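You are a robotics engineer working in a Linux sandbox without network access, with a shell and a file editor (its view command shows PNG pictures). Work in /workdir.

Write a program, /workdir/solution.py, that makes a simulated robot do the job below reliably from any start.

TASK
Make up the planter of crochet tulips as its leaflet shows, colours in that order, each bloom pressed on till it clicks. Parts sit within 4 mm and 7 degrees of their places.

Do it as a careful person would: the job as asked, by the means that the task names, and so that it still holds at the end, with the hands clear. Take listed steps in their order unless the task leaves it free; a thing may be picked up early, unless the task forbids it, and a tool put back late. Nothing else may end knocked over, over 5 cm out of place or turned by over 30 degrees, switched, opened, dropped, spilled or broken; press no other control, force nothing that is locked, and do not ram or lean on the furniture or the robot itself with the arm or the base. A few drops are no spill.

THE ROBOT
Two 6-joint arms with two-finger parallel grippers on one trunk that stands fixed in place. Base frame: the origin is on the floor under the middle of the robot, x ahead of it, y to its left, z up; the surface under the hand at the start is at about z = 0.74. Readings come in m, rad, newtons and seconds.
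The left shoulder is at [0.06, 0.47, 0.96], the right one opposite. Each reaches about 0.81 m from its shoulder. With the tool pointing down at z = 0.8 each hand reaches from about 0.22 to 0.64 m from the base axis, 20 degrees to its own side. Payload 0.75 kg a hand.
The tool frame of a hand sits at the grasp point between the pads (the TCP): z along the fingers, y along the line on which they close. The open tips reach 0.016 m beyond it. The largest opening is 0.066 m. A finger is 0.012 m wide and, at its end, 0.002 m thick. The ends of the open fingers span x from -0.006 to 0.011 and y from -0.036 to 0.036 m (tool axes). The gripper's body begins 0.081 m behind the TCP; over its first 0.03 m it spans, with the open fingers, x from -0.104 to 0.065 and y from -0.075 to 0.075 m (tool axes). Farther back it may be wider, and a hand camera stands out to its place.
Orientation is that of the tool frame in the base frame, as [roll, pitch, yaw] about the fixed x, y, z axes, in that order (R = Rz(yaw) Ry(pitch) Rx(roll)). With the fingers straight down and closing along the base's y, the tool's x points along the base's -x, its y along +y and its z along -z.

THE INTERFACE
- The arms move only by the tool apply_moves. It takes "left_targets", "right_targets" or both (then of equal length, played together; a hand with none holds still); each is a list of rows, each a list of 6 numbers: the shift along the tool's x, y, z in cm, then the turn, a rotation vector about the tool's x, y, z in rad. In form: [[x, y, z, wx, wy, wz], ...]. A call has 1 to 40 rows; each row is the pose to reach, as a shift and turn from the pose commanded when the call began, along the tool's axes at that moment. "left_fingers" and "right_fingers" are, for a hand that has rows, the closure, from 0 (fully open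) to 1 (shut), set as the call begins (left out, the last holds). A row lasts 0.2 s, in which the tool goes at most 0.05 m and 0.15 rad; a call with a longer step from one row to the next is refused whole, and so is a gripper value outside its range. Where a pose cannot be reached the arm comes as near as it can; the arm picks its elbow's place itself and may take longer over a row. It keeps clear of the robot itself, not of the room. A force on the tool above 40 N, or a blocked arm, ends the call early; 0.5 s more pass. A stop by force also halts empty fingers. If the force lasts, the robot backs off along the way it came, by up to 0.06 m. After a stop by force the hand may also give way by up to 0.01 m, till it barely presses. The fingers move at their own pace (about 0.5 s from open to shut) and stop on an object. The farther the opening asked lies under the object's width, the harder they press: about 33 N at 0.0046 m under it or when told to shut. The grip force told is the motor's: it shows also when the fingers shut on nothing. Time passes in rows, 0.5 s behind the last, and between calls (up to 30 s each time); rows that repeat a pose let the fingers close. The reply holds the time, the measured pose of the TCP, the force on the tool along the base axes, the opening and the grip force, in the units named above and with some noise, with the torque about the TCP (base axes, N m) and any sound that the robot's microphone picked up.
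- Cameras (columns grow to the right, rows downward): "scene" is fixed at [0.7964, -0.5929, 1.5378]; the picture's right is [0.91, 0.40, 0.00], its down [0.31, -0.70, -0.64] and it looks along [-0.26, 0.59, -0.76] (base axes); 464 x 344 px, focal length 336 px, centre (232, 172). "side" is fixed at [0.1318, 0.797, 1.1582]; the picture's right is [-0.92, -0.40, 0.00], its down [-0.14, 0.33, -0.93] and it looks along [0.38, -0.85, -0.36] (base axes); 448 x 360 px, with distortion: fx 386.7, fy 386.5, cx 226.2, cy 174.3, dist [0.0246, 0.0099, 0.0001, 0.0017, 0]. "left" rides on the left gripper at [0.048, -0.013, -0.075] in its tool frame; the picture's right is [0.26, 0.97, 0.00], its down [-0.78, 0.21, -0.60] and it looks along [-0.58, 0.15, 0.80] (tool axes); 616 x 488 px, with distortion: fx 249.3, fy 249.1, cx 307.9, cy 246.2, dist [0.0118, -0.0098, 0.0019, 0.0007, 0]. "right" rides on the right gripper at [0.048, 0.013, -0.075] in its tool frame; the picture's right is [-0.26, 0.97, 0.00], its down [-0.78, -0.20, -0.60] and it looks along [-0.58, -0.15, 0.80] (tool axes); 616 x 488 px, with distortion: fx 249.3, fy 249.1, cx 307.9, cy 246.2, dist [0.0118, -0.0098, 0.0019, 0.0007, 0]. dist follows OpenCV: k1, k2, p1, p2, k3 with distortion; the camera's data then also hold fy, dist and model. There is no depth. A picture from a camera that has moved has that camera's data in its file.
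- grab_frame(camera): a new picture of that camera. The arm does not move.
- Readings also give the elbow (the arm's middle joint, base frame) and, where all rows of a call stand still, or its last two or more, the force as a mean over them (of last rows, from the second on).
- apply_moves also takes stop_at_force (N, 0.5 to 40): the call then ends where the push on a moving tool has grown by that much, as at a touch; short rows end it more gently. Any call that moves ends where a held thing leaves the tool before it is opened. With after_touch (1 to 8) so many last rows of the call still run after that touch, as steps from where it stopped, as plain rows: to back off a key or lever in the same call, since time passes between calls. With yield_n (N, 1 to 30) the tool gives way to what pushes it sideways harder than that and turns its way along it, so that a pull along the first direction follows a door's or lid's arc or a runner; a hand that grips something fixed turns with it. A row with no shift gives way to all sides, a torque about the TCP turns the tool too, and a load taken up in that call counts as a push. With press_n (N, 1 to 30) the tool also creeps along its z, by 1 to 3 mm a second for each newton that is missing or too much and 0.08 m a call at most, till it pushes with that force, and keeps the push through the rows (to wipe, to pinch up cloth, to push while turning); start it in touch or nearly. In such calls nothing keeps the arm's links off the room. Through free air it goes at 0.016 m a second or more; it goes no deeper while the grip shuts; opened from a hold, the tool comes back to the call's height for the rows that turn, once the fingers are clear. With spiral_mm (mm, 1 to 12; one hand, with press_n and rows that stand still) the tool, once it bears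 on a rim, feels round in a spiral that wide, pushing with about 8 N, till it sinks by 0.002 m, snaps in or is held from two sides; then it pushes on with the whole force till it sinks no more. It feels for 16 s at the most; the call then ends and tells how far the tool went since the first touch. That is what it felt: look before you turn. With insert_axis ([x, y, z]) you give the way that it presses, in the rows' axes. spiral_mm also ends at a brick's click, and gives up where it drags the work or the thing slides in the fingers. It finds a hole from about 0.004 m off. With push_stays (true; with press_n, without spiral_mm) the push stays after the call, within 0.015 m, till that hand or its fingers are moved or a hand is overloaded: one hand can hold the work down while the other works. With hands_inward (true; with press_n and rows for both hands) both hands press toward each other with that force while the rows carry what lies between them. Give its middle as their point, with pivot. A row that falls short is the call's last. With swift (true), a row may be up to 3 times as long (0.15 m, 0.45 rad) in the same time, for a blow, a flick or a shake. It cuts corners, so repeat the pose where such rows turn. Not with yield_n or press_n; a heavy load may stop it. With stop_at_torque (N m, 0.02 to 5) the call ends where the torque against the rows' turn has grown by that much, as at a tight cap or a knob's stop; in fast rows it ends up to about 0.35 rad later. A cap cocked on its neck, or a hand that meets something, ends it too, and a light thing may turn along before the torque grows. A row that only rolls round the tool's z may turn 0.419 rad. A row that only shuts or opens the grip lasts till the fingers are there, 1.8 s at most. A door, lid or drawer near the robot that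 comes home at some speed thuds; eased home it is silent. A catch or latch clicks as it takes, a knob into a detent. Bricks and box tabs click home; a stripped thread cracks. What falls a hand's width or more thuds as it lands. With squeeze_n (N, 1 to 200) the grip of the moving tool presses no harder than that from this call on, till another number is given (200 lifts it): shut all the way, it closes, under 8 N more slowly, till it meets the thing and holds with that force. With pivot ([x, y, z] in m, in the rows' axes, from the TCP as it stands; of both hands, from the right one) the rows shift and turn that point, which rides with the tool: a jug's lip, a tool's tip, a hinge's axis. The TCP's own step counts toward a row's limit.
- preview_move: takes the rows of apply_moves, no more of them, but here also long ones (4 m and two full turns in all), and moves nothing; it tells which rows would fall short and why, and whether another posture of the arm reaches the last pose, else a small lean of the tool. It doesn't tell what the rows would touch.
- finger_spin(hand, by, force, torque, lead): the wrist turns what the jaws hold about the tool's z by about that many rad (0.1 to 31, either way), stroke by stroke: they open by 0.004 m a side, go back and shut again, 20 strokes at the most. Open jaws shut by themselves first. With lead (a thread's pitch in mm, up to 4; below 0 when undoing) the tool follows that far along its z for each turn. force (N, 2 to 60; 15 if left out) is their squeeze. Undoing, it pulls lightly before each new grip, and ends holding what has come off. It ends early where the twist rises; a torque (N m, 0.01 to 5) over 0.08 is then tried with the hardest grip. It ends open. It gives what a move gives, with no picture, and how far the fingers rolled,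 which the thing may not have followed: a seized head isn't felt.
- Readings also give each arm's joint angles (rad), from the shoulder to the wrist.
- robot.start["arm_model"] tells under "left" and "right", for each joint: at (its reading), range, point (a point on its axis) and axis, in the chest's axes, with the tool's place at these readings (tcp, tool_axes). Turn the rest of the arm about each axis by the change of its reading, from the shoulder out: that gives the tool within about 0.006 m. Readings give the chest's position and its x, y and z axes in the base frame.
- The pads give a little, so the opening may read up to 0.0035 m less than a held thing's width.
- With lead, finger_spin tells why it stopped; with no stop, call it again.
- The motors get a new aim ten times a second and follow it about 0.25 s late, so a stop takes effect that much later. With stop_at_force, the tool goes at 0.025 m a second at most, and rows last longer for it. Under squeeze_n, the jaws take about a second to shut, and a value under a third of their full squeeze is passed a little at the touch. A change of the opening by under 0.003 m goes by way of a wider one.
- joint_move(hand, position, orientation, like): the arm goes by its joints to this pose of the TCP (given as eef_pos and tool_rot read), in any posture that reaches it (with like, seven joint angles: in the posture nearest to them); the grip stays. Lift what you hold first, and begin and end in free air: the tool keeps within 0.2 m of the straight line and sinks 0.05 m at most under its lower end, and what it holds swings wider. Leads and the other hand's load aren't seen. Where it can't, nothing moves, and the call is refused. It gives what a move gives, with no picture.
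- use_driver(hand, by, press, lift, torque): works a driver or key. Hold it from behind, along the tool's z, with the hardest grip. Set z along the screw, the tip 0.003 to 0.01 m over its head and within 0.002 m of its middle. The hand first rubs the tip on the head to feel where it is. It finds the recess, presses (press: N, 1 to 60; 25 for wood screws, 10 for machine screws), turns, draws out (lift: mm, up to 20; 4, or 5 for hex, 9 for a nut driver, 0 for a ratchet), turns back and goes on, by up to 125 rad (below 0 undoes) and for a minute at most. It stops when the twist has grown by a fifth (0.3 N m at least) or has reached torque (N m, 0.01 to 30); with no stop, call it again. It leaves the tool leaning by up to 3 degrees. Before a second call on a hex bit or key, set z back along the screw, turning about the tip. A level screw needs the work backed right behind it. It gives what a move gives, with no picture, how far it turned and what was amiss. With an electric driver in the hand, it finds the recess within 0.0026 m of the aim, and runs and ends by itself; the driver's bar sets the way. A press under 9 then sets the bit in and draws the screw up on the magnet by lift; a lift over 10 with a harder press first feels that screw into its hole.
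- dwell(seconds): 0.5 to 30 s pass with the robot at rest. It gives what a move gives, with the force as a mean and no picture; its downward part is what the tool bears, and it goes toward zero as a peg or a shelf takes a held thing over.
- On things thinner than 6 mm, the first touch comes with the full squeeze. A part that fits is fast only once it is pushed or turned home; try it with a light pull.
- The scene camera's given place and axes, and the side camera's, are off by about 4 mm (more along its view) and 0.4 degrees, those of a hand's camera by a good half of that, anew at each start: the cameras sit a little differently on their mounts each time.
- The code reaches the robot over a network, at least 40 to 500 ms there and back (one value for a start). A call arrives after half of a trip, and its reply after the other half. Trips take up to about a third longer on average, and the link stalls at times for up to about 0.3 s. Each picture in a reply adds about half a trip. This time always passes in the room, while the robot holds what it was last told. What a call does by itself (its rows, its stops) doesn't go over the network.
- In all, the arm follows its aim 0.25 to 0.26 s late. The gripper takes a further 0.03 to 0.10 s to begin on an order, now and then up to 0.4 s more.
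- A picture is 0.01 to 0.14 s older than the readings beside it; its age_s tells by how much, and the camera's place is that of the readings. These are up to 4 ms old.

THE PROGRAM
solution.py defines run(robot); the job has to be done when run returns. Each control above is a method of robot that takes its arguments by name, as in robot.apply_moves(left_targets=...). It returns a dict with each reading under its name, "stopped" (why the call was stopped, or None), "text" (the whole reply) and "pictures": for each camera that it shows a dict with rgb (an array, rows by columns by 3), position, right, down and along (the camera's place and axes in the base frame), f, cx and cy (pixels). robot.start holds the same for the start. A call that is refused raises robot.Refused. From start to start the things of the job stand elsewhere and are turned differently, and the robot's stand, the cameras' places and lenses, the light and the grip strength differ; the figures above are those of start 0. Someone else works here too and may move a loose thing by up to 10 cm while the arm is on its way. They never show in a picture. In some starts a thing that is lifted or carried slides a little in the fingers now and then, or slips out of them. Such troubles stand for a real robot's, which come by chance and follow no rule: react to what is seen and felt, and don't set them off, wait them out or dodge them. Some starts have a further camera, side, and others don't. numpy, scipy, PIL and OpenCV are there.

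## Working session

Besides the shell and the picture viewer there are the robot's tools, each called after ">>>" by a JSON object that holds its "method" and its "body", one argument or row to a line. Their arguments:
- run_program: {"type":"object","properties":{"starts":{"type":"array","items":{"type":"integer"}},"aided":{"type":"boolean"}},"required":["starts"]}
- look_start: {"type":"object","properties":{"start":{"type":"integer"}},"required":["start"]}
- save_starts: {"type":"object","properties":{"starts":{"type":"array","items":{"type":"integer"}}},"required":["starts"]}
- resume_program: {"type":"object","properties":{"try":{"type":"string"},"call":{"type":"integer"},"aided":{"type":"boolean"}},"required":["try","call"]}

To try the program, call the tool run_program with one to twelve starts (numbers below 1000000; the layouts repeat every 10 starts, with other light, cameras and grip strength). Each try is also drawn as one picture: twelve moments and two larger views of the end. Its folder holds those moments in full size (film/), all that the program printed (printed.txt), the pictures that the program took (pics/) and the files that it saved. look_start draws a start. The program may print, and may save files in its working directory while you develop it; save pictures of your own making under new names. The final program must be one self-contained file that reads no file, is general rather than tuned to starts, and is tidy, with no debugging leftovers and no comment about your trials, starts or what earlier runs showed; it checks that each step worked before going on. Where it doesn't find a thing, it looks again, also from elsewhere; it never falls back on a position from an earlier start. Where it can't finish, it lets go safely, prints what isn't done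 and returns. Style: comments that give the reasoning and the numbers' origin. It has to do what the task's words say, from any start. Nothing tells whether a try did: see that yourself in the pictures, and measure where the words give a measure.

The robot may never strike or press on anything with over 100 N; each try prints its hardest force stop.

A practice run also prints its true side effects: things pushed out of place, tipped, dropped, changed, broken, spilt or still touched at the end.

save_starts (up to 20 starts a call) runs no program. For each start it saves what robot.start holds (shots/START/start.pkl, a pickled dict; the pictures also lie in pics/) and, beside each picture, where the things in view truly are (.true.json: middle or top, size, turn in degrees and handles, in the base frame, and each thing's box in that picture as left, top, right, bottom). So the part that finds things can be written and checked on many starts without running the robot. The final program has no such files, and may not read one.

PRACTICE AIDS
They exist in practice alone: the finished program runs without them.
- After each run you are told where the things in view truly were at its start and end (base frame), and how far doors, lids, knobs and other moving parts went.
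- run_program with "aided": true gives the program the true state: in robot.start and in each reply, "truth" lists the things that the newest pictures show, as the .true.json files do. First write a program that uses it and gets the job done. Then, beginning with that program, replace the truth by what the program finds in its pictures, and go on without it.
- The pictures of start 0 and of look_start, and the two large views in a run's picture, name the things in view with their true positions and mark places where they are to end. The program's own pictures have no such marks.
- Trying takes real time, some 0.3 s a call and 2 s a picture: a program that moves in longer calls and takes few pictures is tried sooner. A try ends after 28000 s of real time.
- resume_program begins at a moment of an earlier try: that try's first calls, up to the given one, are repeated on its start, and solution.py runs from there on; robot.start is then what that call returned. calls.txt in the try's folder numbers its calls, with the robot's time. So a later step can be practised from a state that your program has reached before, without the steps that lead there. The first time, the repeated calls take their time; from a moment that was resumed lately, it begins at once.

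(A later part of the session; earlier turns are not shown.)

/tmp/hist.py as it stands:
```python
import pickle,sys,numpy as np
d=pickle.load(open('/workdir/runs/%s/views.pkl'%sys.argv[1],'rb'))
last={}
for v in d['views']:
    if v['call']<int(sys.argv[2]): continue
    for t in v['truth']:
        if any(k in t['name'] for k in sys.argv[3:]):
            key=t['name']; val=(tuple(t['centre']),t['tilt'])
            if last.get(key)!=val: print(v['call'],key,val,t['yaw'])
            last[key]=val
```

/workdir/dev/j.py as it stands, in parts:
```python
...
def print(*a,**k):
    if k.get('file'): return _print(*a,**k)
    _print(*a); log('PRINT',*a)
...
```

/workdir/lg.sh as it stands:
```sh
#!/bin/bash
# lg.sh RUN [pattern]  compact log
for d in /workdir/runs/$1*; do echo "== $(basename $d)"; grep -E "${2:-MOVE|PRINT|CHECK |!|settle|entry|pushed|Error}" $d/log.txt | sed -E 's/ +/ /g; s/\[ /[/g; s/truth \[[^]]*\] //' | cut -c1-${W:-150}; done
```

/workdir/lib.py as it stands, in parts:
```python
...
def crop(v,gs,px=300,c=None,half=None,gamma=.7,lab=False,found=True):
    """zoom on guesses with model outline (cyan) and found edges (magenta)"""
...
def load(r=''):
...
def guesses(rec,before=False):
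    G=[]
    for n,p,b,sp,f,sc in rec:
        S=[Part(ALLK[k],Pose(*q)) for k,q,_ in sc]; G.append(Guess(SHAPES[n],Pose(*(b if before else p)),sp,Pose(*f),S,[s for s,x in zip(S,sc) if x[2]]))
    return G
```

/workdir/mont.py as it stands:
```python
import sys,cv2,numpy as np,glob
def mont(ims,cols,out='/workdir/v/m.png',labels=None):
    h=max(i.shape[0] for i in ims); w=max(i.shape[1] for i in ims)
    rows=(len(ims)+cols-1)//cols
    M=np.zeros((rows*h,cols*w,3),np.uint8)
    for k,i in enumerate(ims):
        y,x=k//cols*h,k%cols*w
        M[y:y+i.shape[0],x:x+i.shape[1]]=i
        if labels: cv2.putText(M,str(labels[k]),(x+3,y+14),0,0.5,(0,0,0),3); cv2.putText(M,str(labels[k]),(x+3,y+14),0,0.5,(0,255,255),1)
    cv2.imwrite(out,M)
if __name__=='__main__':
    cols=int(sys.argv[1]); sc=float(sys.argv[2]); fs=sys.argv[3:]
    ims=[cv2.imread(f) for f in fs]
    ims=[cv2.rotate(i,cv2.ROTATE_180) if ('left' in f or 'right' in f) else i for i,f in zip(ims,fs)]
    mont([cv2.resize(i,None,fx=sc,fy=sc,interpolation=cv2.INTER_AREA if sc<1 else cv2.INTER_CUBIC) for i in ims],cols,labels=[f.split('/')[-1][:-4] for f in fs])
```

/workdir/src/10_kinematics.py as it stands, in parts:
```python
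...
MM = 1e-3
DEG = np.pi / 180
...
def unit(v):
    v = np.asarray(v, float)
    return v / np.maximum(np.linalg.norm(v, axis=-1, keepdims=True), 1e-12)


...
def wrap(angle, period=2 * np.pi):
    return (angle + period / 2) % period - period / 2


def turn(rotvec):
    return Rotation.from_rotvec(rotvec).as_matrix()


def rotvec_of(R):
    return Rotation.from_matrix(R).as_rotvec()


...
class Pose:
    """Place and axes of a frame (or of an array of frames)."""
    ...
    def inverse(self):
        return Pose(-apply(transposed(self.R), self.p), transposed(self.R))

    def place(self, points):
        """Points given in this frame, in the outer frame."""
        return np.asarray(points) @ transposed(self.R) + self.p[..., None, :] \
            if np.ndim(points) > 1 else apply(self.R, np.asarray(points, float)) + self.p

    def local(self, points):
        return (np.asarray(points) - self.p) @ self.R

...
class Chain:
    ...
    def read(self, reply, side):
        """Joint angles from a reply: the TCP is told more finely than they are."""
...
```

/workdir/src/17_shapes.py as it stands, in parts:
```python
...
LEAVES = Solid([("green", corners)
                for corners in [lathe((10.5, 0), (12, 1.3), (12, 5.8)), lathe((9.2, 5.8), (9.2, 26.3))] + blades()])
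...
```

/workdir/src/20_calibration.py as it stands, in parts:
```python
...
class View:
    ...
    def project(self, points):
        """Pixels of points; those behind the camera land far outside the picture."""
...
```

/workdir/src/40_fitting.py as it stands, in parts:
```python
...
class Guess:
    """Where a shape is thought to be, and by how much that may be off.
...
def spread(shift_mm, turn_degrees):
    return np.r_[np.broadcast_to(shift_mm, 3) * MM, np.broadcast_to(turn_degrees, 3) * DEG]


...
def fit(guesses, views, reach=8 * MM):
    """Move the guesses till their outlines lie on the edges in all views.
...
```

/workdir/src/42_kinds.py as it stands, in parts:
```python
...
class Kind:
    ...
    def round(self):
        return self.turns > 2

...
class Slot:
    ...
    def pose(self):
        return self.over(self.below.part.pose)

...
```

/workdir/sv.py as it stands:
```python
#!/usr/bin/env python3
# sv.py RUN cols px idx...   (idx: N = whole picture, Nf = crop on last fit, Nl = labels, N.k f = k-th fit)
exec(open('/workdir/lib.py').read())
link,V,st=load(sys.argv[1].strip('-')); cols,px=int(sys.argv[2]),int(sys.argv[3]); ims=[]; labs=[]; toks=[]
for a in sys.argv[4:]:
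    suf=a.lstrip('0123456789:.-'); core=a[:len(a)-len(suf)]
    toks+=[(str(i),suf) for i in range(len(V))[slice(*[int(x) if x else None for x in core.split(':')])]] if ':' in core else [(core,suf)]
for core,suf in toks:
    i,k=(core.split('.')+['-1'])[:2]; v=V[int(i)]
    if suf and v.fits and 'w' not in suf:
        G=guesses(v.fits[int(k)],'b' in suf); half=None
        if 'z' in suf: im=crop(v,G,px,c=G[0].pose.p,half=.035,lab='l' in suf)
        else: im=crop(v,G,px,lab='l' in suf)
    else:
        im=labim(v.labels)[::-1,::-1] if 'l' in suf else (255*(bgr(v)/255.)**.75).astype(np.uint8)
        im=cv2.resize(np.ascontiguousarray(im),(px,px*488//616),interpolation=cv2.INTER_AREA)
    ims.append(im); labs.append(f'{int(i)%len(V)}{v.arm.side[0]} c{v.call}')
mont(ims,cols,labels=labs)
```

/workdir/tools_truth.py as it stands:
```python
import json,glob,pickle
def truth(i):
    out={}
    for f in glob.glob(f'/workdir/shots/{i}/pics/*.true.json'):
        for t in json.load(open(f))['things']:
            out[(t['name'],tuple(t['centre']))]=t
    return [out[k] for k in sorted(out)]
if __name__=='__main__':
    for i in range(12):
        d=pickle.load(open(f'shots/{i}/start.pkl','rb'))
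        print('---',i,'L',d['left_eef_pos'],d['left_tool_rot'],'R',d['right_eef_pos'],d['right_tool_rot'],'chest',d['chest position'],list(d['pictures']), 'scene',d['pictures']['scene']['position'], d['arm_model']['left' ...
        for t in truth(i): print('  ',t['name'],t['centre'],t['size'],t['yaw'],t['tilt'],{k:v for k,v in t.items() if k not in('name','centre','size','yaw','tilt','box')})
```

```bash
cd /workdir && ./sv.py 046_start18 4 380 113f 114f 115f 116f 133f 134f 135f 136f 133 134 135 136
```

```text
(no output)
```

View /workdir/v/m.png

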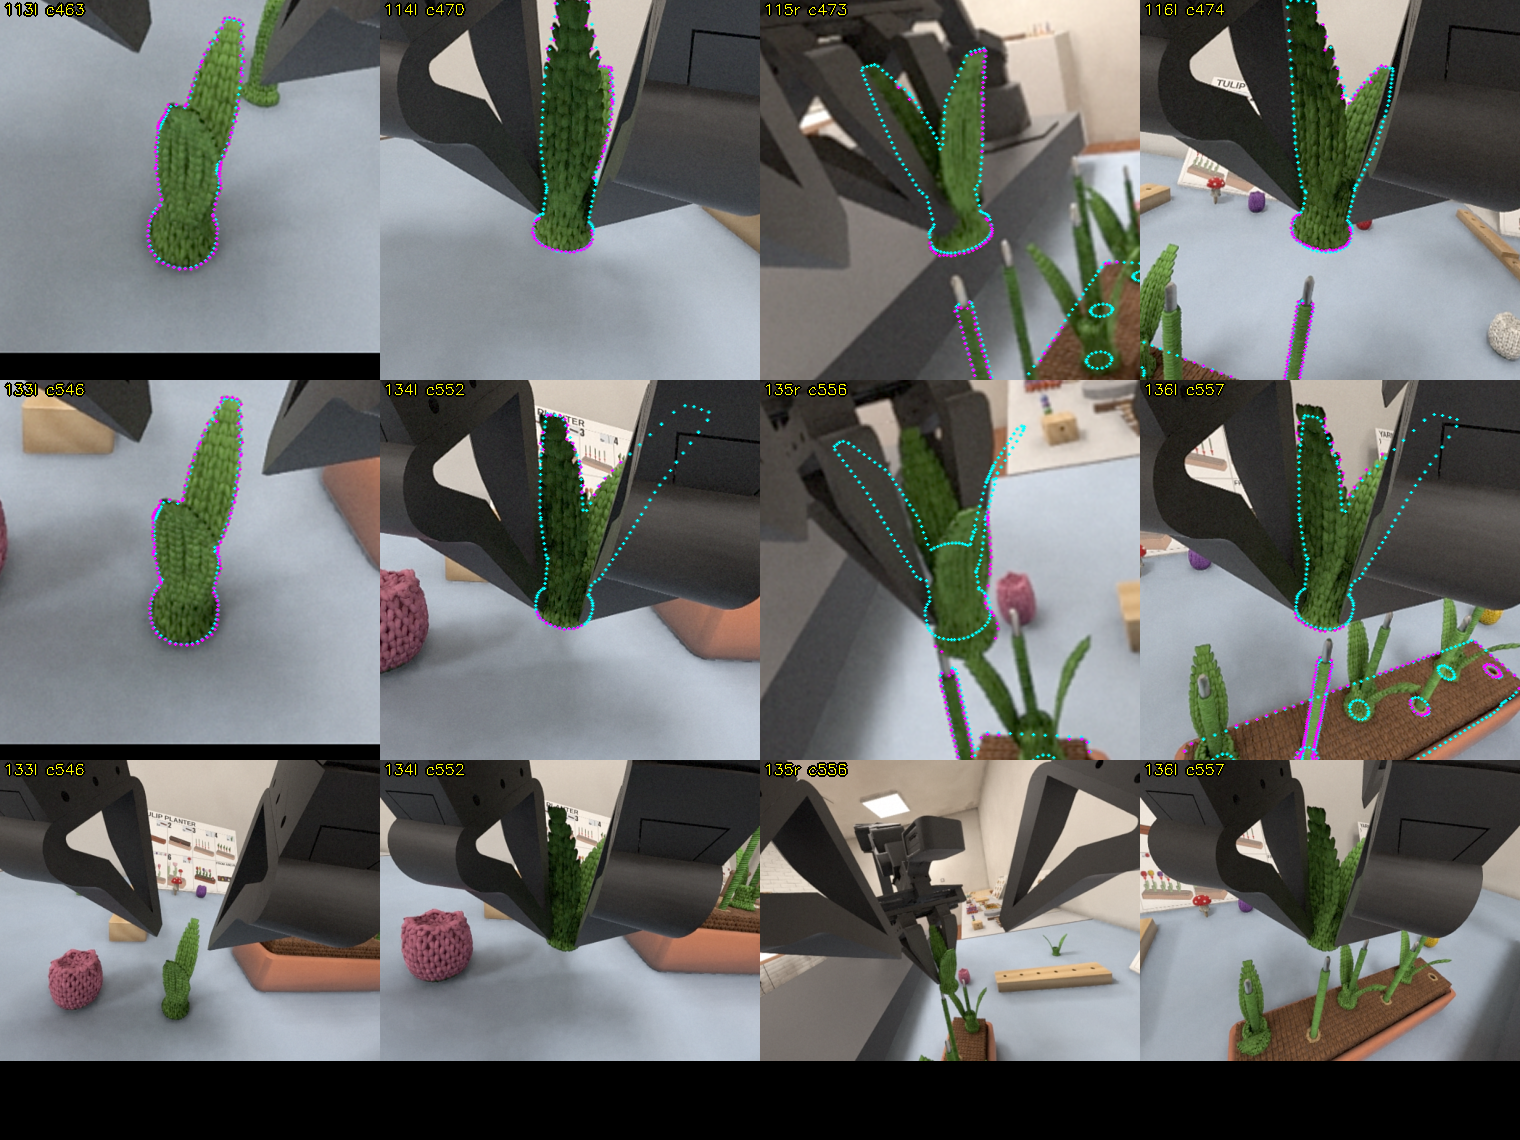

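```bash
cd /workdir && cat lib.py | head -90; cat src/17_shapes.py | sed -n 60,140p
```

```text
import sys,glob,pickle,time,types,os; sys.path.insert(0,'/workdir')
for _f in sorted(glob.glob('/workdir/src/*.py')): exec(compile(open(_f).read(),_f,'exec'))
from mont import mont
from tools_truth import truth
np.set_printoptions(precision=2,suppress=True,linewidth=170)
def toview(d,link):
    v=View.__new__(View); v.__dict__.update({k:x for k,x in d.items() if k not in('hands','cache','tool')}); v.pose=Pose(*d['pose']); v.arm=link.arms[d['side']]; o=v.arm.other
    v.other=(o,o.chain.solve(Pose(np.array([0.30,np.sign(o.chain.shoulder[1])*0.5,1.05]),leaning(0,0.1))),.066)
    if 'hands' in d:
        p,R,op=d['hands'][o.side]; v.other=(o,o.chain.solve(Pose(p,R)),op); v.tools={s:Pose(*h[:2]) for s,h in d['hands'].items()}
    return v
def bgr(v,rot=True): return np.ascontiguousarray(v.rgb[::-1,::-1,::-1] if rot else v.rgb[...,::-1])
def survey(n):
    d=pickle.load(open(f'/workdir/data/cal{n}.pkl','rb'))
    link=Link(types.SimpleNamespace(start=d['start']))
    for s,a in link.arms.items(): a.chain.errors=d['errors'][s]
    V=[toview(x,link) for x in d['views']]
    for a in link.arms.values(): a.learn_camera([v for v in V if v.arm is a])
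    return link,V,d['points']
PAL={'other':(128,128,0),'white':(255,255,255),'dark':(60,60,60),'shade':(40,60,120),'table':(120,160,220),'purple':(140,0,220),'pink':(255,130,200),'soil':(110,60,10),'clay':(255,110,40),'wood':(240,210,140),'red':(255,0,0),'yellow':(255,240,0),'green':(0,190,0),'hidden':(0,0,0)}
def labim(L): return np.array([PAL[k][::-1] for k in COLOUR],np.uint8)[L]
def crop(v,gs,px=300,c=None,half=None,gamma=.7,lab=False,found=True):
    """zoom on guesses with model outline (cyan) and found edges (magenta)"""
    if c is None: c=gs[0].pose.place(gs[0].shape.corners).mean(0)
    if half is None: half=length(gs[0].pose.place(gs[0].shape.corners)-c).max()*1.2
    uv=v.project(c); h=half/v.pixel_size(c); k=px/(2*h)
    M=np.array([[-k,0,px/2+k*uv[0]],[0,-k,px/2+k*uv[1]]])
    im=cv2.warpAffine(labim(v.labels) if lab else (255*(v.rgb[...,::-1]/255.)**gamma).astype(np.uint8),M,(px,px),flags=cv2.INTER_NEAREST if lab else cv2.INTER_CUBIC)
    def dots(P,col):
        for x,y in v.project(P)@M[:,:2].T+M[:,2]:
            if 0<=x<px and 0<=y<px: cv2.circle(im,(int(x*4),int(y*4)),4,col,-1,cv2.LINE_AA,2)
    for g in gs:
        P=g.shape.outline(g.pose.local(v.pose.p))[0]
        if len(P): dots(g.pose.place(P),(255,255,0))
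        if found:
            e=trace(g,v,2*MM,True); ok=np.isfinite(e.offset)
            if ok.any(): dots(e.points[ok]+e.outward[ok]*e.offset[ok,None],(255,0,255))
    return im
ALLK={k.name:k for k in [PLANTER_KIND,PAD_KIND,RACK_KIND,STEM_KIND,LEAVES_KIND,TOADSTOOL_KIND,*BLOOM_KINDS.values()]}
def world(n):
    d=pickle.load(open(f'/workdir/data/cal{n}.pkl','rb')); w=pickle.load(open(f'/workdir/data/world{n}.pkl','rb'))
    link=Link(types.SimpleNamespace(start=d['start']))
    for s,a in link.arms.items(): a.chain.errors=d['errors'][s]; a.chain.anchor=Pose(*w['anchor']); a.q=a.parked
    C=Clutter(); C.seen_through=w['seen']
    return link,[Part(ALLK[k],Pose(p,R)) for k,p,R in w['parts']],C
SHAPES=dict(PLANTER=PLANTER,PAD=PAD,EYELETS=EYELETS,RACK=RACK,STEM=STEM,LEAVES=LEAVES,TOADSTOOL=TOADSTOOL,**BLOOMS)
def rundir(r):
    return sorted(glob.glob(f'/workdir/runs/{r}*' if r else '/workdir/runs/*'))[-1]
View.rgb=cached_property(lambda v:cv2.imread(v.file)[...,::-1].copy()); View.rgb.__set_name__(View,'rgb')
def load(r=''):
    d=pickle.load(open(rundir(r)+'/views.pkl','rb')); link=Link(types.SimpleNamespace(start=d['start'])); V=[]
    F=sorted((f for f in glob.glob(rundir(r)+'/pics/*.png') if '/000_' not in f),key=lambda f:int(f.split('/')[-1].split('_')[0]))[-len(d['views']):]
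    for a,s in zip(link.arms.values(),d['state']['arms']):
        a.chain.errors=s['errors']; a.chain.anchor=Pose(*s['anchor']); a.grey=s['grey']; a.finger_pixels=s['finger_pixels']
    for x in d['views']:
        v=View.__new__(View); v.__dict__.update(x); v.pose=Pose(*x['pose']); v.arm=link.arms[x['side']]; v.other=(v.arm.other,*x['oq']); v.file=F[len(V)]; V.append(v)
        if x['call']<67 and len(V)<=30 and 'ck66.pkl' in os.listdir(rundir(r)): v.pose=v.arm.chain.camera(v.q)
    return link,V,d['state']
def guesses(rec,before=False):
    G=[]
    for n,p,b,sp,f,sc in rec:
        S=[Part(ALLK[k],Pose(*q)) for k,q,_ in sc]; G.append(Guess(SHAPES[n],Pose(*(b if before else p)),sp,Pose(*f),S,[s for s,x in zip(S,sc) if x[2]]))
    return G
        rays = points + 0.7 * MM * outward - eye
        met = self.entries(eye, unit(rays))[:, ~self.flat].min(1, initial=np.inf)
        # A flat piece is a mark on the others: only what lies before it spoils its rim.
        free = np.where(self.flat[piece], met > length(rays) - 3 * MM, np.isinf(met))
        return points[free], outward[free], length(across[free]), piece[free]

    @cached_property
    def skin(self):
        """Points all over the surface, about 4 mm apart."""
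        random = np.random.default_rng(0)
        points = [self.corners]
        for hull in self.hulls:
            for triangle in hull.points[hull.simplices]:
                longest = length(triangle - np.roll(triangle, 1, axis=0)).max()
                area = length(np.cross(*(triangle[1:] - triangle[0]))) / 2
                points.append(random.dirichlet([1] * 3, int(area / MM ** 2 / 2 + longest / MM)) @ triangle)
        points = np.vstack(points)
        points = points[self.gap(points) > -0.3 * MM]
        return points[np.unique(np.floor(points / (4 * MM)), axis=0, return_index=True)[1]]


def lathe(*profile, at=(0, 0), sides=20):
    """Corners of a turned piece, from (radius, height) pairs."""
    angles = 2 * np.pi * np.arange(sides) / sides
    grown = 1 + (np.pi / sides) ** 2 / 6  # the polygon is as wide as the circle on average
    return [(at[0] + grown * r * np.cos(a), at[1] + grown * r * np.sin(a), z) for r, z in profile for a in angles]


def block(x, y, z):
    return list(itertools.product(x, y, z))


def slab(long, wide, z, bevel=0.0):
    """A block about the z axis, with its upright edges bevelled."""
    a, b = long / 2, wide / 2
    return block((-a, a), (bevel - b, b - bevel), z) + block((bevel - a, a - bevel), (-b, b), z)


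def blades():
    """A leaf pair's two blades; each station is (outward, height, width)."""
    stations = [(9.4, 21.3, 12.5), (13.5, 37.3, 18.4), (21.6, 57.3, 16), (33.3, 72.3, 6)]
    return [[(x * w / 2, side * (y + thick), z) for y, z, w in pair for x in (-1, 1) for thick in (-1, 1)]
            for side in (-1, 1) for pair in zip(stations, stations[1:])]


HOLES = np.array([(125 - 50 * k, 8 * (-1) ** (k + 1), 52.5) for k in range(6)]) * MM
# The holes differ in depth, as the tulips on the leaflet do in height: so much higher than the middle ones a stem stands.
STEM_RISES = np.array([-10, 12, 0, 0, 12]) * MM

PLANTER = Solid([("clay", slab(299, 67, (0,), 6) + slab(308.4, 76.5, (3.6, 44), 6) + slab(303.5, 71.5, (46,), 6))], 7 * MM)
EYELET_RINGS = [("wood", lathe((7.6, 52.3), (7.6, 52.5), at=hole / MM, sides=16)) for hole in HOLES]
EYELETS = Solid(EYELET_RINGS)  # all that shows well of the pad once it is in the planter
PAD = Solid([("soil dark", slab(286, 54, (0, 28))), ("soil dark", slab(289, 57.8, (28, 52)))] + EYELET_RINGS, 7 * MM)
RACK = Solid([("wood other soil dark white", slab(260, 50, (0, 30), 2))], 7 * MM)
STEM = Solid([("wood", lathe((1.75, 0), (3.25, 7), (3.25, 22), sides=12)),
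              ("green", lathe((3.3, 22), (3.3, 121.5), sides=12)),
              ("", lathe((1.8, 121.5), (1.8, 135), sides=8))])
LEAVES = Solid([("green", corners)
                for corners in [lathe((10.5, 0), (12, 1.3), (12, 5.8)), lathe((9.2, 5.8), (9.2, 26.3))] + blades()])
TOADSTOOL = Solid([("wood", lathe((1.75, 0), (3.25, 7), (3.25, 20), sides=12)),
                   ("white", lathe((9.7, 20), (8.2, 39))),
                   ("red", lathe((15.3, 39), (16.8, 43), (15.1, 50), (8.6, 56), (2.7, 59)))])
BLOOMS = {colour: Solid([(colour + " green", lathe((9.5, 0.7), (13.9, 5), (14.8, 7))),
                         (colour + " dark" * (colour == "white"),  # white yarn looks dark in the hand's shadow
                          lathe((14.8, 7), (16, 10), (16.9, 16), (17.2, 22), (16.5, 29), (15.4, 35), (14, 40)))])
          for colour in ("red", "yellow", "purple", "white", "pink")}

# The hand in the tool frame. FINGER is the one on the +y side with the jaws shut.
FINGER = Solid([("", block((-1, 10), (0, 2), (16, 8)) + block((-26, 27), (3, 29), (-45, -81)))])
HAND_BODY = Solid([("", block((42, 66), (-35, 35), (-100, -69))),  # the camera
                   ("", block((-38, 42), (-75, 75), (-100, -75))),  # the fingers' rail
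                   ("", block((-104, -38), (-30, 30), (-135, -85))),  # the bracket on top
                   ("", block((-38, 38), (-40, 40), (-235, -100)))])  # motor and wrist


def hand_entry(tool, opening, eye, rays, swell=0.0, body=True):
    """How far along each ray from eye a hand is met (inf if it is missed)."""
    eye, rays = tool.local(eye), rays @ tool.R
    met = [FINGER.entries(eye * mirror - [0, opening / 2, 0], rays * mirror, swell)
           for mirror in np.array([[1, 1, 1], [1, -1, 1]])]
    return np.concatenate(met + [HAND_BODY.entries(eye, rays, swell)] * body, axis=-1).min(-1)
```

```bash
cd /workdir && export OMP_NUM_THREADS=1 OPENBLAS_NUM_THREADS=1 && cat > /tmp/a.py <<'E'
exec(open('/workdir/lib.py').read())
link,V,st=load('046_start18')
g0=guesses(V[134].fits[0],before=True)[0]
tool134=V[134].arm.chain.tool(V[134].q)
grip0=tool134.inverse()@g0.pose; fr=tool134.inverse()@g0.frame
tool=V[136].arm.chain.tool(V[136].q)
views=[V[k] for k in (135,136,137,138)]
rng=np.random.default_rng(0); res=[]
t=time.time()
for k in range(80):
    x=rng.normal(size=6)*spread((5,1,5),(3,20,15))
    f=tool@fr
    g=Guess(LEAVES,f@Pose(x[:3],turn(x[3:]))@f.inverse()@tool@grip0,spread((5,2,5),(4,15,15)),f)
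    fit([g],views,6*MM)
    d=f.inverse()@g.pose@(tool@grip0).inverse()@f
    res.append((g.agreement,g.shown/MM,d.p/MM,rotvec_of(d.R)/DEG,g))
print(time.time()-t)
res.sort(key=lambda r:-r[0])
for r in res[:8]: print(r[:4])
g=res[0][4]
cv2.imwrite('v/m.png',np.hstack([crop(v,[g],380) for v in views]))
E
python3 /tmp/a.py; sed -n '543,553p' runs/046_start18/calls.txt; python3 /tmp/hist.py 046_start18 540 leaf | head -30
```

```text
3.2337145805358887
(np.float64(0.8396852784717564), np.float64(302.1924079815544), array([7.45, 0.1 , 0.83]), array([  4.86,  -2.48, -15.78]))
(np.float64(0.8396075812609115), np.float64(301.05145666653266), array([7.41, 0.13, 0.83]), array([  4.91,  -2.47, -15.79]))
(np.float64(0.8376491335667222), np.float64(299.09500371890573), array([7.44, 0.11, 0.91]), array([  4.86,  -2.43, -15.99]))
(np.float64(0.8366547679379264), np.float64(301.03383617179765), array([7.49, 0.03, 0.86]), array([  4.83,  -2.49, -15.96]))
(np.float64(0.832180750669166), np.float64(299.2867675560118), array([7.42, 0.11, 0.85]), array([  4.93,  -2.42, -15.86]))
(np.float64(0.829473004939481), np.float64(298.3336950376897), array([7.5 , 0.05, 0.88]), array([  4.83,  -2.46, -16.  ]))
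(np.float64(0.8279431219172314), np.float64(294.37626961713414), array([ 7.55, -0.  ,  0.88]), array([  4.75,  -2.46, -16.07]))
(np.float64(0.826491273875766), np.float64(297.0684441949524), array([ 7.54, -0.01,  0.92]), array([  4.76,  -2.44, -16.13]))
543 1170.6 s apply_moves
544 1171.8 s apply_moves
545 1177.2 s apply_moves
546 1177.5 s grab_frame
547 1180.5 s apply_moves
548 1183.2 s apply_moves
549 1184.6 s apply_moves
550 1185.7 s apply_moves
551 1188.7 s apply_moves
552 1189.0 s grab_frame
553 1195.0 s apply_moves
540 leaf pair ((0.301, -0.101, 0.836), 0) -99.0
540 leaf pair ((0.332, 0.097, 0.836), 0) 81.0
540 leaf pair ((0.292, 0.219, 0.776), 0) 61.0
540 leaf pair ((0.623, 0.383, 0.776), 0) -104.0
540 leaf pair ((0.318, -0.003, 0.836), 0) 82.0
541 leaf pair ((0.301, -0.101, 0.836), 0) -99.0
541 leaf pair ((0.332, 0.097, 0.836), 0) 81.0
541 leaf pair ((0.292, 0.219, 0.776), 0) 61.0
541 leaf pair ((0.623, 0.383, 0.776), 0) -104.0
541 leaf pair ((0.318, -0.003, 0.836), 0) 82.0
546 leaf pair ((0.301, -0.101, 0.836), 0) -99.0
546 leaf pair ((0.332, 0.097, 0.836), 0) 81.0
546 leaf pair ((0.292, 0.219, 0.776), 0) 61.0
546 leaf pair ((0.623, 0.383, 0.776), 0) -104.0
546 leaf pair ((0.318, -0.003, 0.836), 0) 82.0
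552 leaf pair ((0.301, -0.101, 0.836), 0) -99.0
552 leaf pair ((0.332, 0.097, 0.836), 0) 81.0
552 leaf pair ((0.298, 0.217, 0.807), 6) 45.0
552 leaf pair ((0.623, 0.383, 0.776), 0) -104.0
552 leaf pair ((0.318, -0.003, 0.836), 0) 82.0
556 leaf pair ((0.301, -0.101, 0.836), 0) -99.0
556 leaf pair ((0.332, 0.097, 0.836), 0) 81.0
556 leaf pair ((0.322, 0.042, 0.951), 9) 25.0
556 leaf pair ((0.623, 0.383, 0.776), 0) -104.0
556 leaf pair ((0.318, -0.003, 0.836), 0) 82.0
557 leaf pair ((0.301, -0.101, 0.836), 0) -99.0
557 leaf pair ((0.332, 0.097, 0.836), 0) 81.0
557 leaf pair ((0.322, 0.042, 0.951), 9) 25.0
557 leaf pair ((0.623, 0.383, 0.776), 0) -104.0
557 leaf pair ((0.318, -0.003, 0.836), 0) 82.0
```

View /workdir/v/m.png

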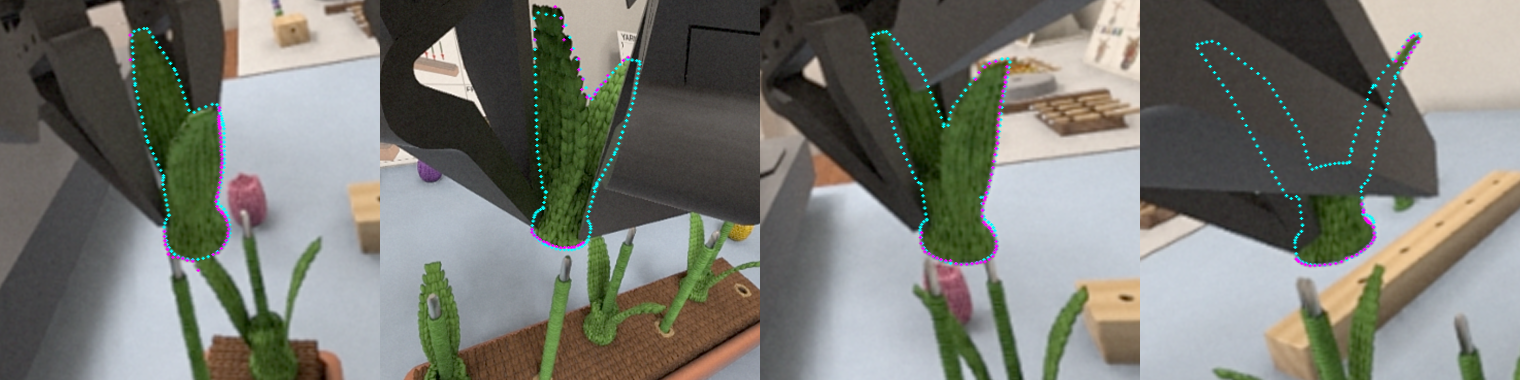

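```bash
cd /workdir && export OMP_NUM_THREADS=1 OPENBLAS_NUM_THREADS=1 && cat > /tmp/a.py <<'E'
exec(open('/workdir/lib.py').read())
for s in range(10,20):
    link,V,st=load('046_start%d'%s); out=[]; last=-9
    for k,v in enumerate(V):
        if k<30 or not 15<v.opening/MM<19.5: continue
        tool=v.arm.chain.tool(v.q)
        for rec in v.fits[-1:]:
            if rec[0][0]=='LEAVES':
                g=tool.inverse()@Pose(*rec[0][1]); c=g.place([0,0,17*MM])
                y=g.R[:,1]; z=g.R[:,2]; ah=unit(np.cross([0,1,0],z))
                yaw=wrap(np.arctan2(y[1],y@ah),np.pi)/DEG
                if v.call-last>24: out.append('|')
                last=v.call
                out.append('%.0f/%.1f(%.0f,%.0f)'%(yaw,v.opening/MM,c[0]/MM,c[2]/MM))
    print(s,' '.join(out))
E
python3 /tmp/a.py
```

```text
10 | -0/17.4(1,7) -0/17.4(1,7) 1/17.0(1,7) -1/17.0(1,7) 0/17.0(1,7) -0/17.0(2,7) -0/17.0(1,7) -0/17.0(1,7) -1/17.0(1,7) -0/17.4(2,8) 0/17.4(2,8) -0/17.0(2,7) -0/17.0(2,8) 90/18.1(57,89) | -1/17.4(1,7) -0/17.0(1,7) 1/17.0(3,8)
11 | -0/17.1(1,7) -1/17.1(1,7) 0/17.1(2,7) 0/17.1(2,7) 0/17.1(1,8) 1/17.1(2,7) -90/18.3(58,91) | 1/17.4(2,7) -0/17.1(2,8) -0/17.1(2,8) -1/17.1(2,8) -1/17.4(1,7) -0/17.4(1,8) 1/17.1(1,8) 89/18.3(64,78) -0/17.1(1,7) -1/17.1(2,7) -1/17.1(2,7) -1/17.1(1,7)
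12 | -0/17.4(2,7) -0/17.4(2,7) 1/17.4(2,7) 8/17.2(2,8) 12/16.9(3,8) 13/16.9(3,8) -0/17.4(1,7) 0/17.4(2,6) 0/17.4(1,7) 90/18.2(58,86) | -0/17.4(3,8) -0/17.4(3,8) 1/17.4(4,8) -90/18.2(58,89) | -0/17.4(2,7) -0/17.4(2,7) -0/17.4(3,7)
13 | 89/18.4(58,89) | 0/17.3(2,8) -1/17.3(4,7) -1/17.3(4,8) 1/17.3(2,8) 15/17.0(4,7) 16/17.0(3,7) 16/17.0(4,7) 89/18.9(56,90) -1/17.3(2,8) -1/17.3(2,8) 10/17.0(3,8) -0/17.3(3,6) 89/18.9(58,89) | 1/17.3(1,8) -1/17.3(2,8) -1/17.3(3,8) 90/18.1(56,89) | 0/17.3(2,8) 16/16.7(3,7) 18/16.7(3,7) 18/16.7(4,7) -11/17.0(1,6) -11/17.0(1,7)
14 | -0/17.4(1,8) -1/17.4(2,8) -2/17.4(1,8) -0/17.4(1,8) -0/17.4(1,8) 0/17.4(2,8) 7/15.5(4,5) 7/15.4(7,1) 7/15.3(8,2) -15/16.9(3,6) -3/17.4(4,6) -3/17.4(4,6) -3/17.4(4,6) 89/18.3(56,91) | -2/17.4(2,7) -1/17.4(2,7) -0/17.4(3,7)
15 | -0/17.4(1,7) -0/17.1(2,7) 1/17.1(2,8) | 0/17.1(2,7) 1/17.1(2,7) 1/17.1(2,7) -90/18.3(58,92) | 0/17.1(2,7) -0/17.1(2,8) 0/17.1(2,8) -90/18.6(57,91) | -1/17.1(1,7) -1/17.1(1,7) -0/17.1(1,7) -90/18.3(57,91) | -1/17.1(2,7) -1/17.1(3,6) 0/17.1(2,7)
16 | 0/17.4(2,8) 0/17.2(2,7) 1/17.2(2,7) 0/17.4(1,8) 0/17.4(1,8) 1/17.4(2,9) | 0/17.4(2,7) -0/17.4(3,6) 0/17.2(4,7) -0/17.4(3,7) -0/17.4(3,7) 1/17.2(3,7) 90/18.4(57,89) | 0/17.4(1,8) 0/17.4(1,8) 0/17.2(2,8)
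17 | -0/17.3(2,6) 0/17.3(2,6) 1/17.3(2,6) 0/17.3(2,7) 0/17.3(2,7) 1/17.3(2,7) 0/17.3(0,8) 11/17.0(0,8) 15/17.0(0,9) 15/17.0(0,8) 90/19.0(60,91) | 0/17.3(1,7) 0/17.3(1,7) 1/17.3(1,7) -0/17.3(1,6) 14/16.6(1,7) 17/16.6(1,7) 17/16.6(1,7)
18 | 0/17.4(2,6) 0/17.4(1,7) 1/17.4(2,6) -0/17.4(2,7) -1/17.4(2,6) -0/17.4(3,7) -0/17.3(2,7) -15/16.8(3,7) -17/16.8(3,7) -0/17.4(-0,7) -0/17.4(-1,9) 0/17.4(-0,8) 0/17.4(-1,8) 0/17.4(0,7) -0/17.4(1,7) 39/16.5(-2,-0) 40/16.4(-4,4) 39/16.4(-3,2) 38/16.2(-4,2) 37/16.2(-2,-1) 20/19.4(-19,52)
19 | 0/17.4(2,6) 0/17.4(1,7) -0/17.4(1,7) 1/17.4(1,7) 9/16.9(0,8) 17/16.9(1,7) 4/17.4(5,4) 4/17.4(4,2) 0/17.4(2,7) 0/17.4(2,7) 0/17.4(2,8) 90/18.3(54,90) | -1/17.4(1,8) -1/17.4(1,8) -1/17.4(2,9) -90/18.3(57,88) | -1/17.4(1,8) -2/17.4(1,8) -2/17.4(2,7)
```

```bash
cd /workdir && W=210 ./lg.sh 046_start19 'MOVE|PRINT|entry|pushed|SITE|!|settle' | cut -c1-140 | awk 'NR<12 || NR>50' | head -70
```

```text
== 046_start19
[66 118s] PRINT The leaflet shows, from the left: red, yellow, purple, white, pink
[66 118s] SITE [30. 6. 74.] 74.13268416592946 True
[66 118s] MOVE pink bloom right 3.0 from [35.7 2.2] rest [32.3 -22.7] h101 t35 at [0. 0. 24.]
[84 183s] MOVE pad left 3.3 from [45.4 10.4] rest [28.5 46.6] h-111 t25 at [0. 0. 42.]
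[93 204s] PRINT The pad has left its place.
[93 204s] PRINT Trouble: the pad is not where it was.
[157 320s] MOVE pad left 3.3 from [36.6 9.3] rest [28.5 46.6] h-111 t10 at [0. 0. 42.]
[174 358s] MOVE drag left [30. 6. 74.]
[188 394s] MOVE pad left 1.2 from [28.5 46.6] slot 0 [30.7 6.1] h-105 t25 at [0. 0. 50.5]
[213 450s] entry [-0.3 0.2 20.8]
[690 1349s] entry [-0.9 -0.5 9.8]
[694 1353s] ! apply_moves ['heard: snap']
[700 1362s] settle miss [-2.5 0.8 -0.8] F [5.9, 10.0, -1.1]
[700 1362s] pushed [-2.5 10.2 1.2] F [5.9, 10.0, -1.1]
[705 1373s] MOVE yellow bloom right 0.3 from [39.1 -16.7] slot 12 [31.8 14.7] h60 t35 at [0. 0. 24.]
[732 1430s] entry [0.3 0.7 11. ]
[748 1446s] pushed [-2.2 1. 10.5] F None
[749 1448s] PRINT Trouble: the yellow bloom did not go in.
[751 1459s] MOVE yellow bloom right 0.1 from [31.7 14.3] slot 12 [31.9 14.2] h62 t35 at [0.4 -1. 23.9]
[759 1488s] entry [0.2 0.7 11.5]
[764 1494s] ! apply_moves ['heard: snap']
[770 1502s] pushed [3.1 3.8 -1.4] F [4.1, 12.0, 1.7]
[775 1513s] MOVE purple bloom right 3.6 from [64.7 -2.3] slot 13 [32.1 8.9] h105 t56 at [0. 0. 28.]
[785 1531s] settle miss [0.7 -2.5 -2.5] F [2.1, 1.2, -1.0]
[788 1535s] PRINT Trouble: something keeps the hand from the purple bloom.
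[789 1541s] MOVE purple bloom right 3.5 from [64.7 -2.3] slot 13 [32.1 8.9] h105 t56 at [0. 0. 28.]
[806 1578s] entry [0. 0.6 9.3]
[810 1583s] ! apply_moves ['heard: snap']
[814 1587s] pushed [-1. 0.9 1.2] F [7.8, 8.0, -2.8]
[819 1597s] MOVE white bloom right 0.0 from [45.1 -16.5] slot 14 [29.3 4.3] h90 t35 at [0. 0. 24.]
[841 1635s] entry [0. 0.6 8.8]
[854 1650s] ! apply_moves ['heard: snap']
[859 1657s] pushed [2.1 -2.2 0.1] F [5.3, 6.9, -2.1]
[864 1667s] MOVE pink bloom right 0.0 from [32.4 -22.6] slot 15 [29.5 -0.9] h91 t35 at [0. 0. 24.]
[881 1699s] entry [0.6 -0.5 10.5]
[885 1704s] ! apply_moves ['heard: snap']
[890 1711s] pushed [0.8 -1.2 0.5] F [-2.1, -3.5, -2.0]
[895 1720s] MOVE toadstool left 0.2 from [67.2 16.8] slot 16 [26.7 -5.2] h0 t65 at [0. 0. 44.]
[924 1784s] entry [-1. -0.9 25.3]
[931 1789s] pushed [-1.8 -4.1 46.1] F None
[932 1792s] PRINT Trouble: the toadstool did not go in.
[934 1808s] PRINT While backing off: the left arm did not arrive.
[937 1813s] MOVE toadstool left 0.0 from [26.4 -5.6] slot 16 [26.6 -5.2] h0 t65 at [2. -0.5 44.5]
[959 1861s] entry [-0.4 0.2 25.4]
[966 1867s] pushed [0.9 0.9 45.1] F None
[967 1869s] PRINT Trouble: the toadstool did not go in.
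[969 1884s] PRINT While backing off: the left arm did not arrive.
[972 1890s] MOVE toadstool left 0.0 from [26.7 -5.1] slot 16 [26.6 -5.2] h0 t65 at [1.8 -0.4 44.5]
[994 1938s] entry [0.3 -2.3 25.8]
[1001 1943s] pushed [0.7 -6.8 47.1] F None
[1002 1946s] PRINT Trouble: the toadstool did not go in.
[1002 1946s] PRINT Giving up: too much went wrong
```

View /workdir/runs/046_start19/film.png

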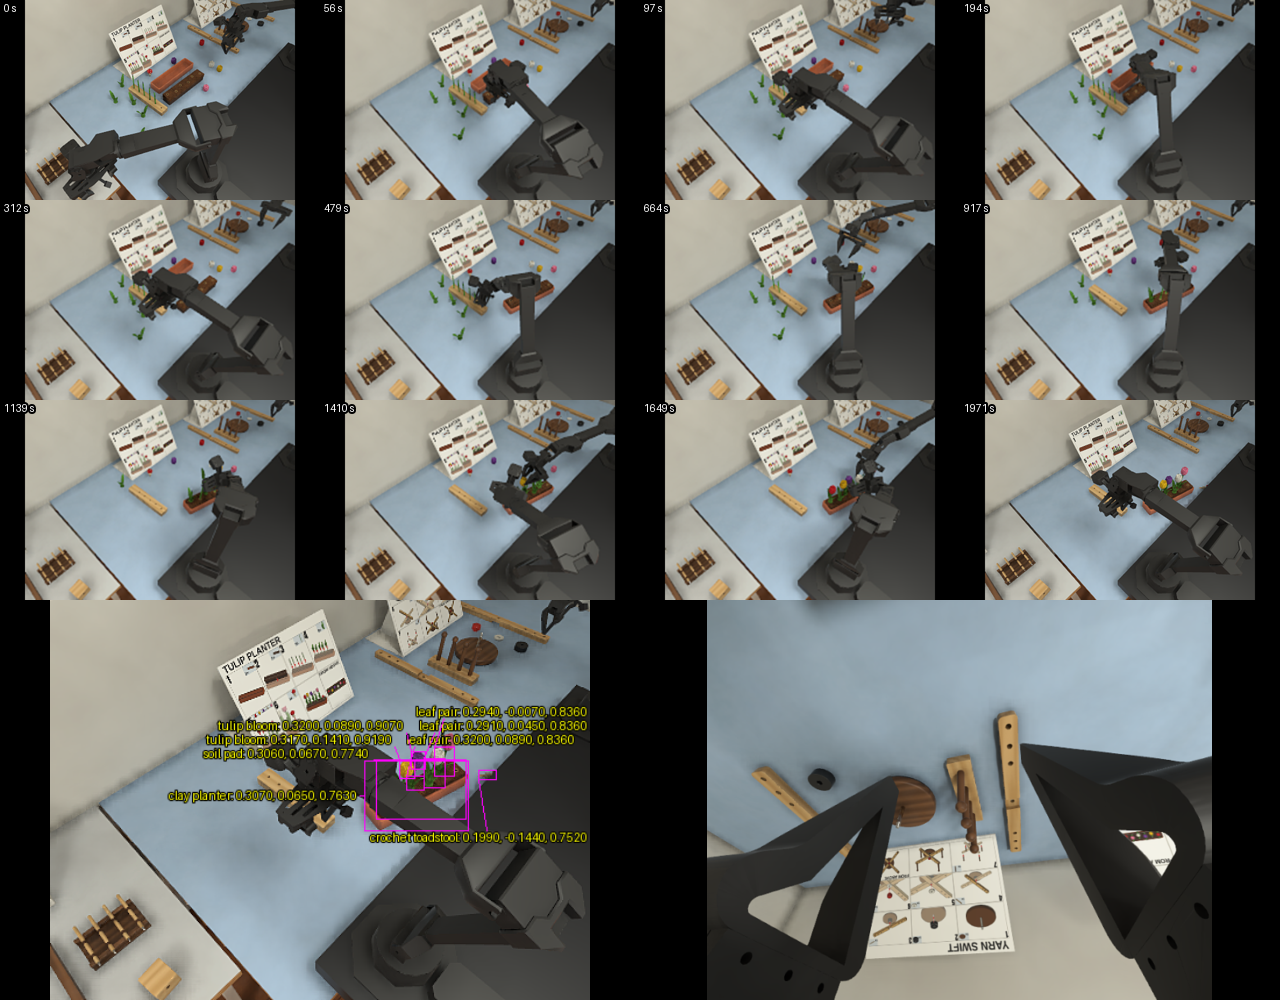

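```bash
cd /workdir && W=200 ./lg.sh 046_start19 '.' | awk -F'[][ ]' '$2>=895 && $2<=970' | head -30; python3 - <<'E'
import cv2,numpy as np,glob
F=sorted(glob.glob('/workdir/runs/046_start19/film/*'))
print(F)
ims=[cv2.imread(f) for f in ['/workdir/start0/pics/000_side.png','/workdir/start0/pics/000_scene.png',F[10],F[11]]]
ims=[cv2.resize((255*(i/255.)**.55).astype(np.uint8),(700,540),interpolation=cv2.INTER_CUBIC) for i in ims]
cv2.imwrite('/workdir/v/m.png',np.vstack([np.hstack(ims[:2]),np.hstack(ims[2:])]))
E
```

```text
[895 1720s] CHECKPOINT 895 
[895 1720s] MOVE toadstool left 0.2 from [67.2 16.8] slot 16 [26.7 -5.2] h0 t65 at [0. 0. 44.]
[899 1732s] fit [218] TOADSTOOL a0.81 s75 d[1.2 0.8 0.9] r[-0. 0. 2.1] q1.6
[904 1741s] fit [219] TOADSTOOL a0.61 s93 d[-2.6 0.3 0.1] r[-0.5 0.9 0.1] q1.7
[909 1755s] fit*21 [220, 221] TOADSTOOL a0.59 s135 d[0.3 0. 0.1] r[0.1 -1. 0.1] q0.5 EYELETS a0.79 s73 d[-0.6 0.1 -0.1] r[0. -0. -0.2] q1.6
[924 1784s] entry [-1. -0.9 25.3]
[929 1789s] lower 25.3/7 25.4/8 25.3/8 25.3/8 25.3/9
[931 1789s] fit [222, 223] TOADSTOOL a0.66 s143 d[-0.3 0.1 -0.1] r[0.1 0.1 0.1] q0.5
[931 1789s] pushed [-1.8 -4.1 46.1] F None
[932 1792s] PRINT Trouble: the toadstool did not go in.
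[934 1808s] PRINT While backing off: the left arm did not arrive.
[937 1813s] CHECKPOINT 937 
[937 1813s] MOVE toadstool left 0.0 from [26.4 -5.6] slot 16 [26.6 -5.2] h0 t65 at [2. -0.5 44.5]
[941 1830s] fit*21 [224, 225] TOADSTOOL a0.53 s128 d[0.5 -0. 0.1] r[-0.1 -0.7 0.1] q0.5 EYELETS a0.76 s65 d[-0.2 0. -0.2] r[0. -0. -0.] q1.6
[944 1832s] fit*21 [226, 227] TOADSTOOL a0.57 s137 d[-0.4 0.1 -0.1] r[0.2 0.5 0.1] q0.5 EYELETS a0.82 s73 d[0. 0. 0.2] r[-0. 0. -0.] q1.6
[959 1861s] entry [-0.4 0.2 25.4]
[964 1867s] lower 25.4/8 25.3/7 25.3/8 25.3/8 25.3/8
[966 1867s] fit [228, 229] TOADSTOOL a0.65 s139 d[-0.3 0. 0. ] r[0.1 0.5 0.1] q0.5
[966 1867s] pushed [0.9 0.9 45.1] F None
[967 1869s] PRINT Trouble: the toadstool did not go in.
[969 1884s] PRINT While backing off: the left arm did not arrive.
['/workdir/runs/046_start19/film/00_0s.png', '/workdir/runs/046_start19/film/01_56s.png', '/workdir/runs/046_start19/film/02_97s.png', '/workdir/runs/046_start19/film/03_194s.png', '/workdir/runs/046_start19/film/04_312s.png', '/workdir/runs/046_start19/film/05_479s.png', '/workdir/runs/046_start19/film/06_664s.png', '/workdir/runs/046_start19/film/07_917s.png', '/workdir/runs/046_start19/film/08_1139s.png', '/workdir/runs/046_start19/film/09_1410s.png', '/workdir/runs/046_start19/film/10_1649s.png', '/workdir/runs/046_start19/film/11_1971s.png']
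```

View /workdir/v/m.png

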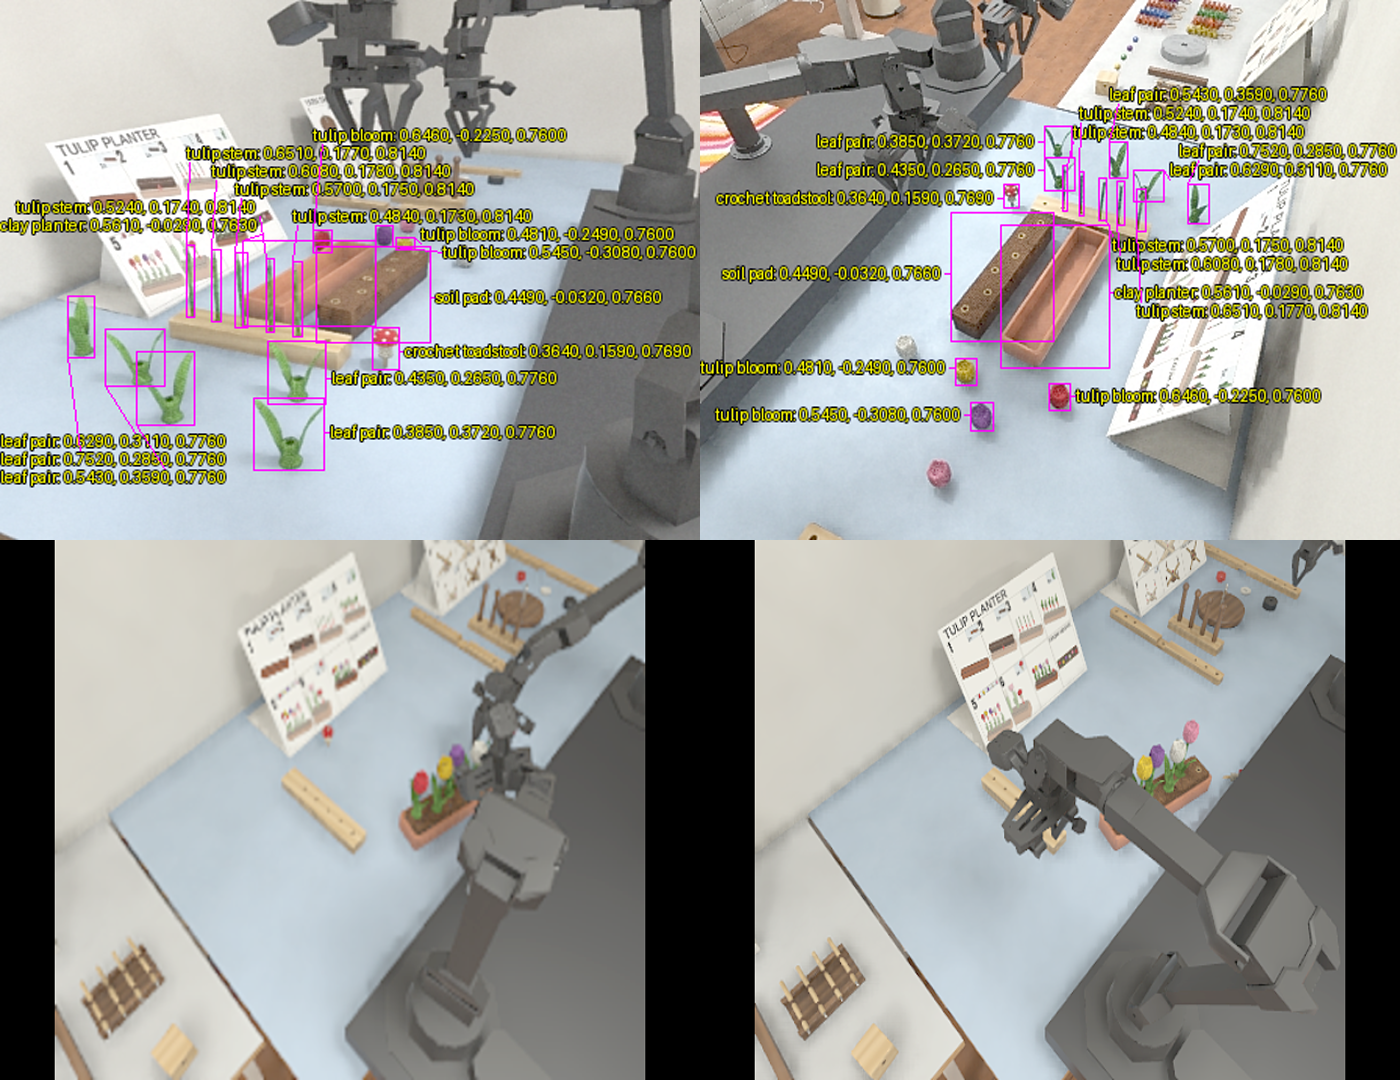

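```bash
cd /workdir && export OMP_NUM_THREADS=1 OPENBLAS_NUM_THREADS=1 && cat > /tmp/a.py <<'E'
exec(open('/workdir/lib.py').read())
out=[]
for s in (19,10,13):
    link,V,st=load('046_start%d'%s)
    sc=sorted((v.pose.R[0,2],k) for k,v in enumerate(V) if k>30 and v.opening>.06)[:3]
    for a,k in sc[::2]:
        v=V[k]; im=(255*(v.rgb[...,::-1]/255.)**.6).astype(np.uint8).copy()
        X,Z,Y=.16,.82,.62
        for P,c in (([(X,y,Z) for y in np.linspace(-Y,Y,125)],(0,0,255)),([(X,y,.74) for y in np.linspace(-Y,Y,125)],(0,255,0)),([(-.16,y,Z) for y in np.linspace(-Y,Y,125)],(255,0,0))):
            P=np.array(P); P=P[v.pose.local(P)[:,2]>.05]
            for x,y in v.project(P):
                if 0<=x<616 and 0<=y<488: cv2.circle(im,(int(x),int(y)),1,c,-1)
        im=im[::-1,::-1].copy(); cv2.putText(im,f'{s}:{k} {(v.pose.p*100).round()}',(5,15),0,.5,(0,255,255),1); out.append(im)
cv2.imwrite('v/m.png',np.vstack([np.hstack(out[:3]),np.hstack(out[3:])]))
E
python3 /tmp/a.py
```

```text
(no output)
```

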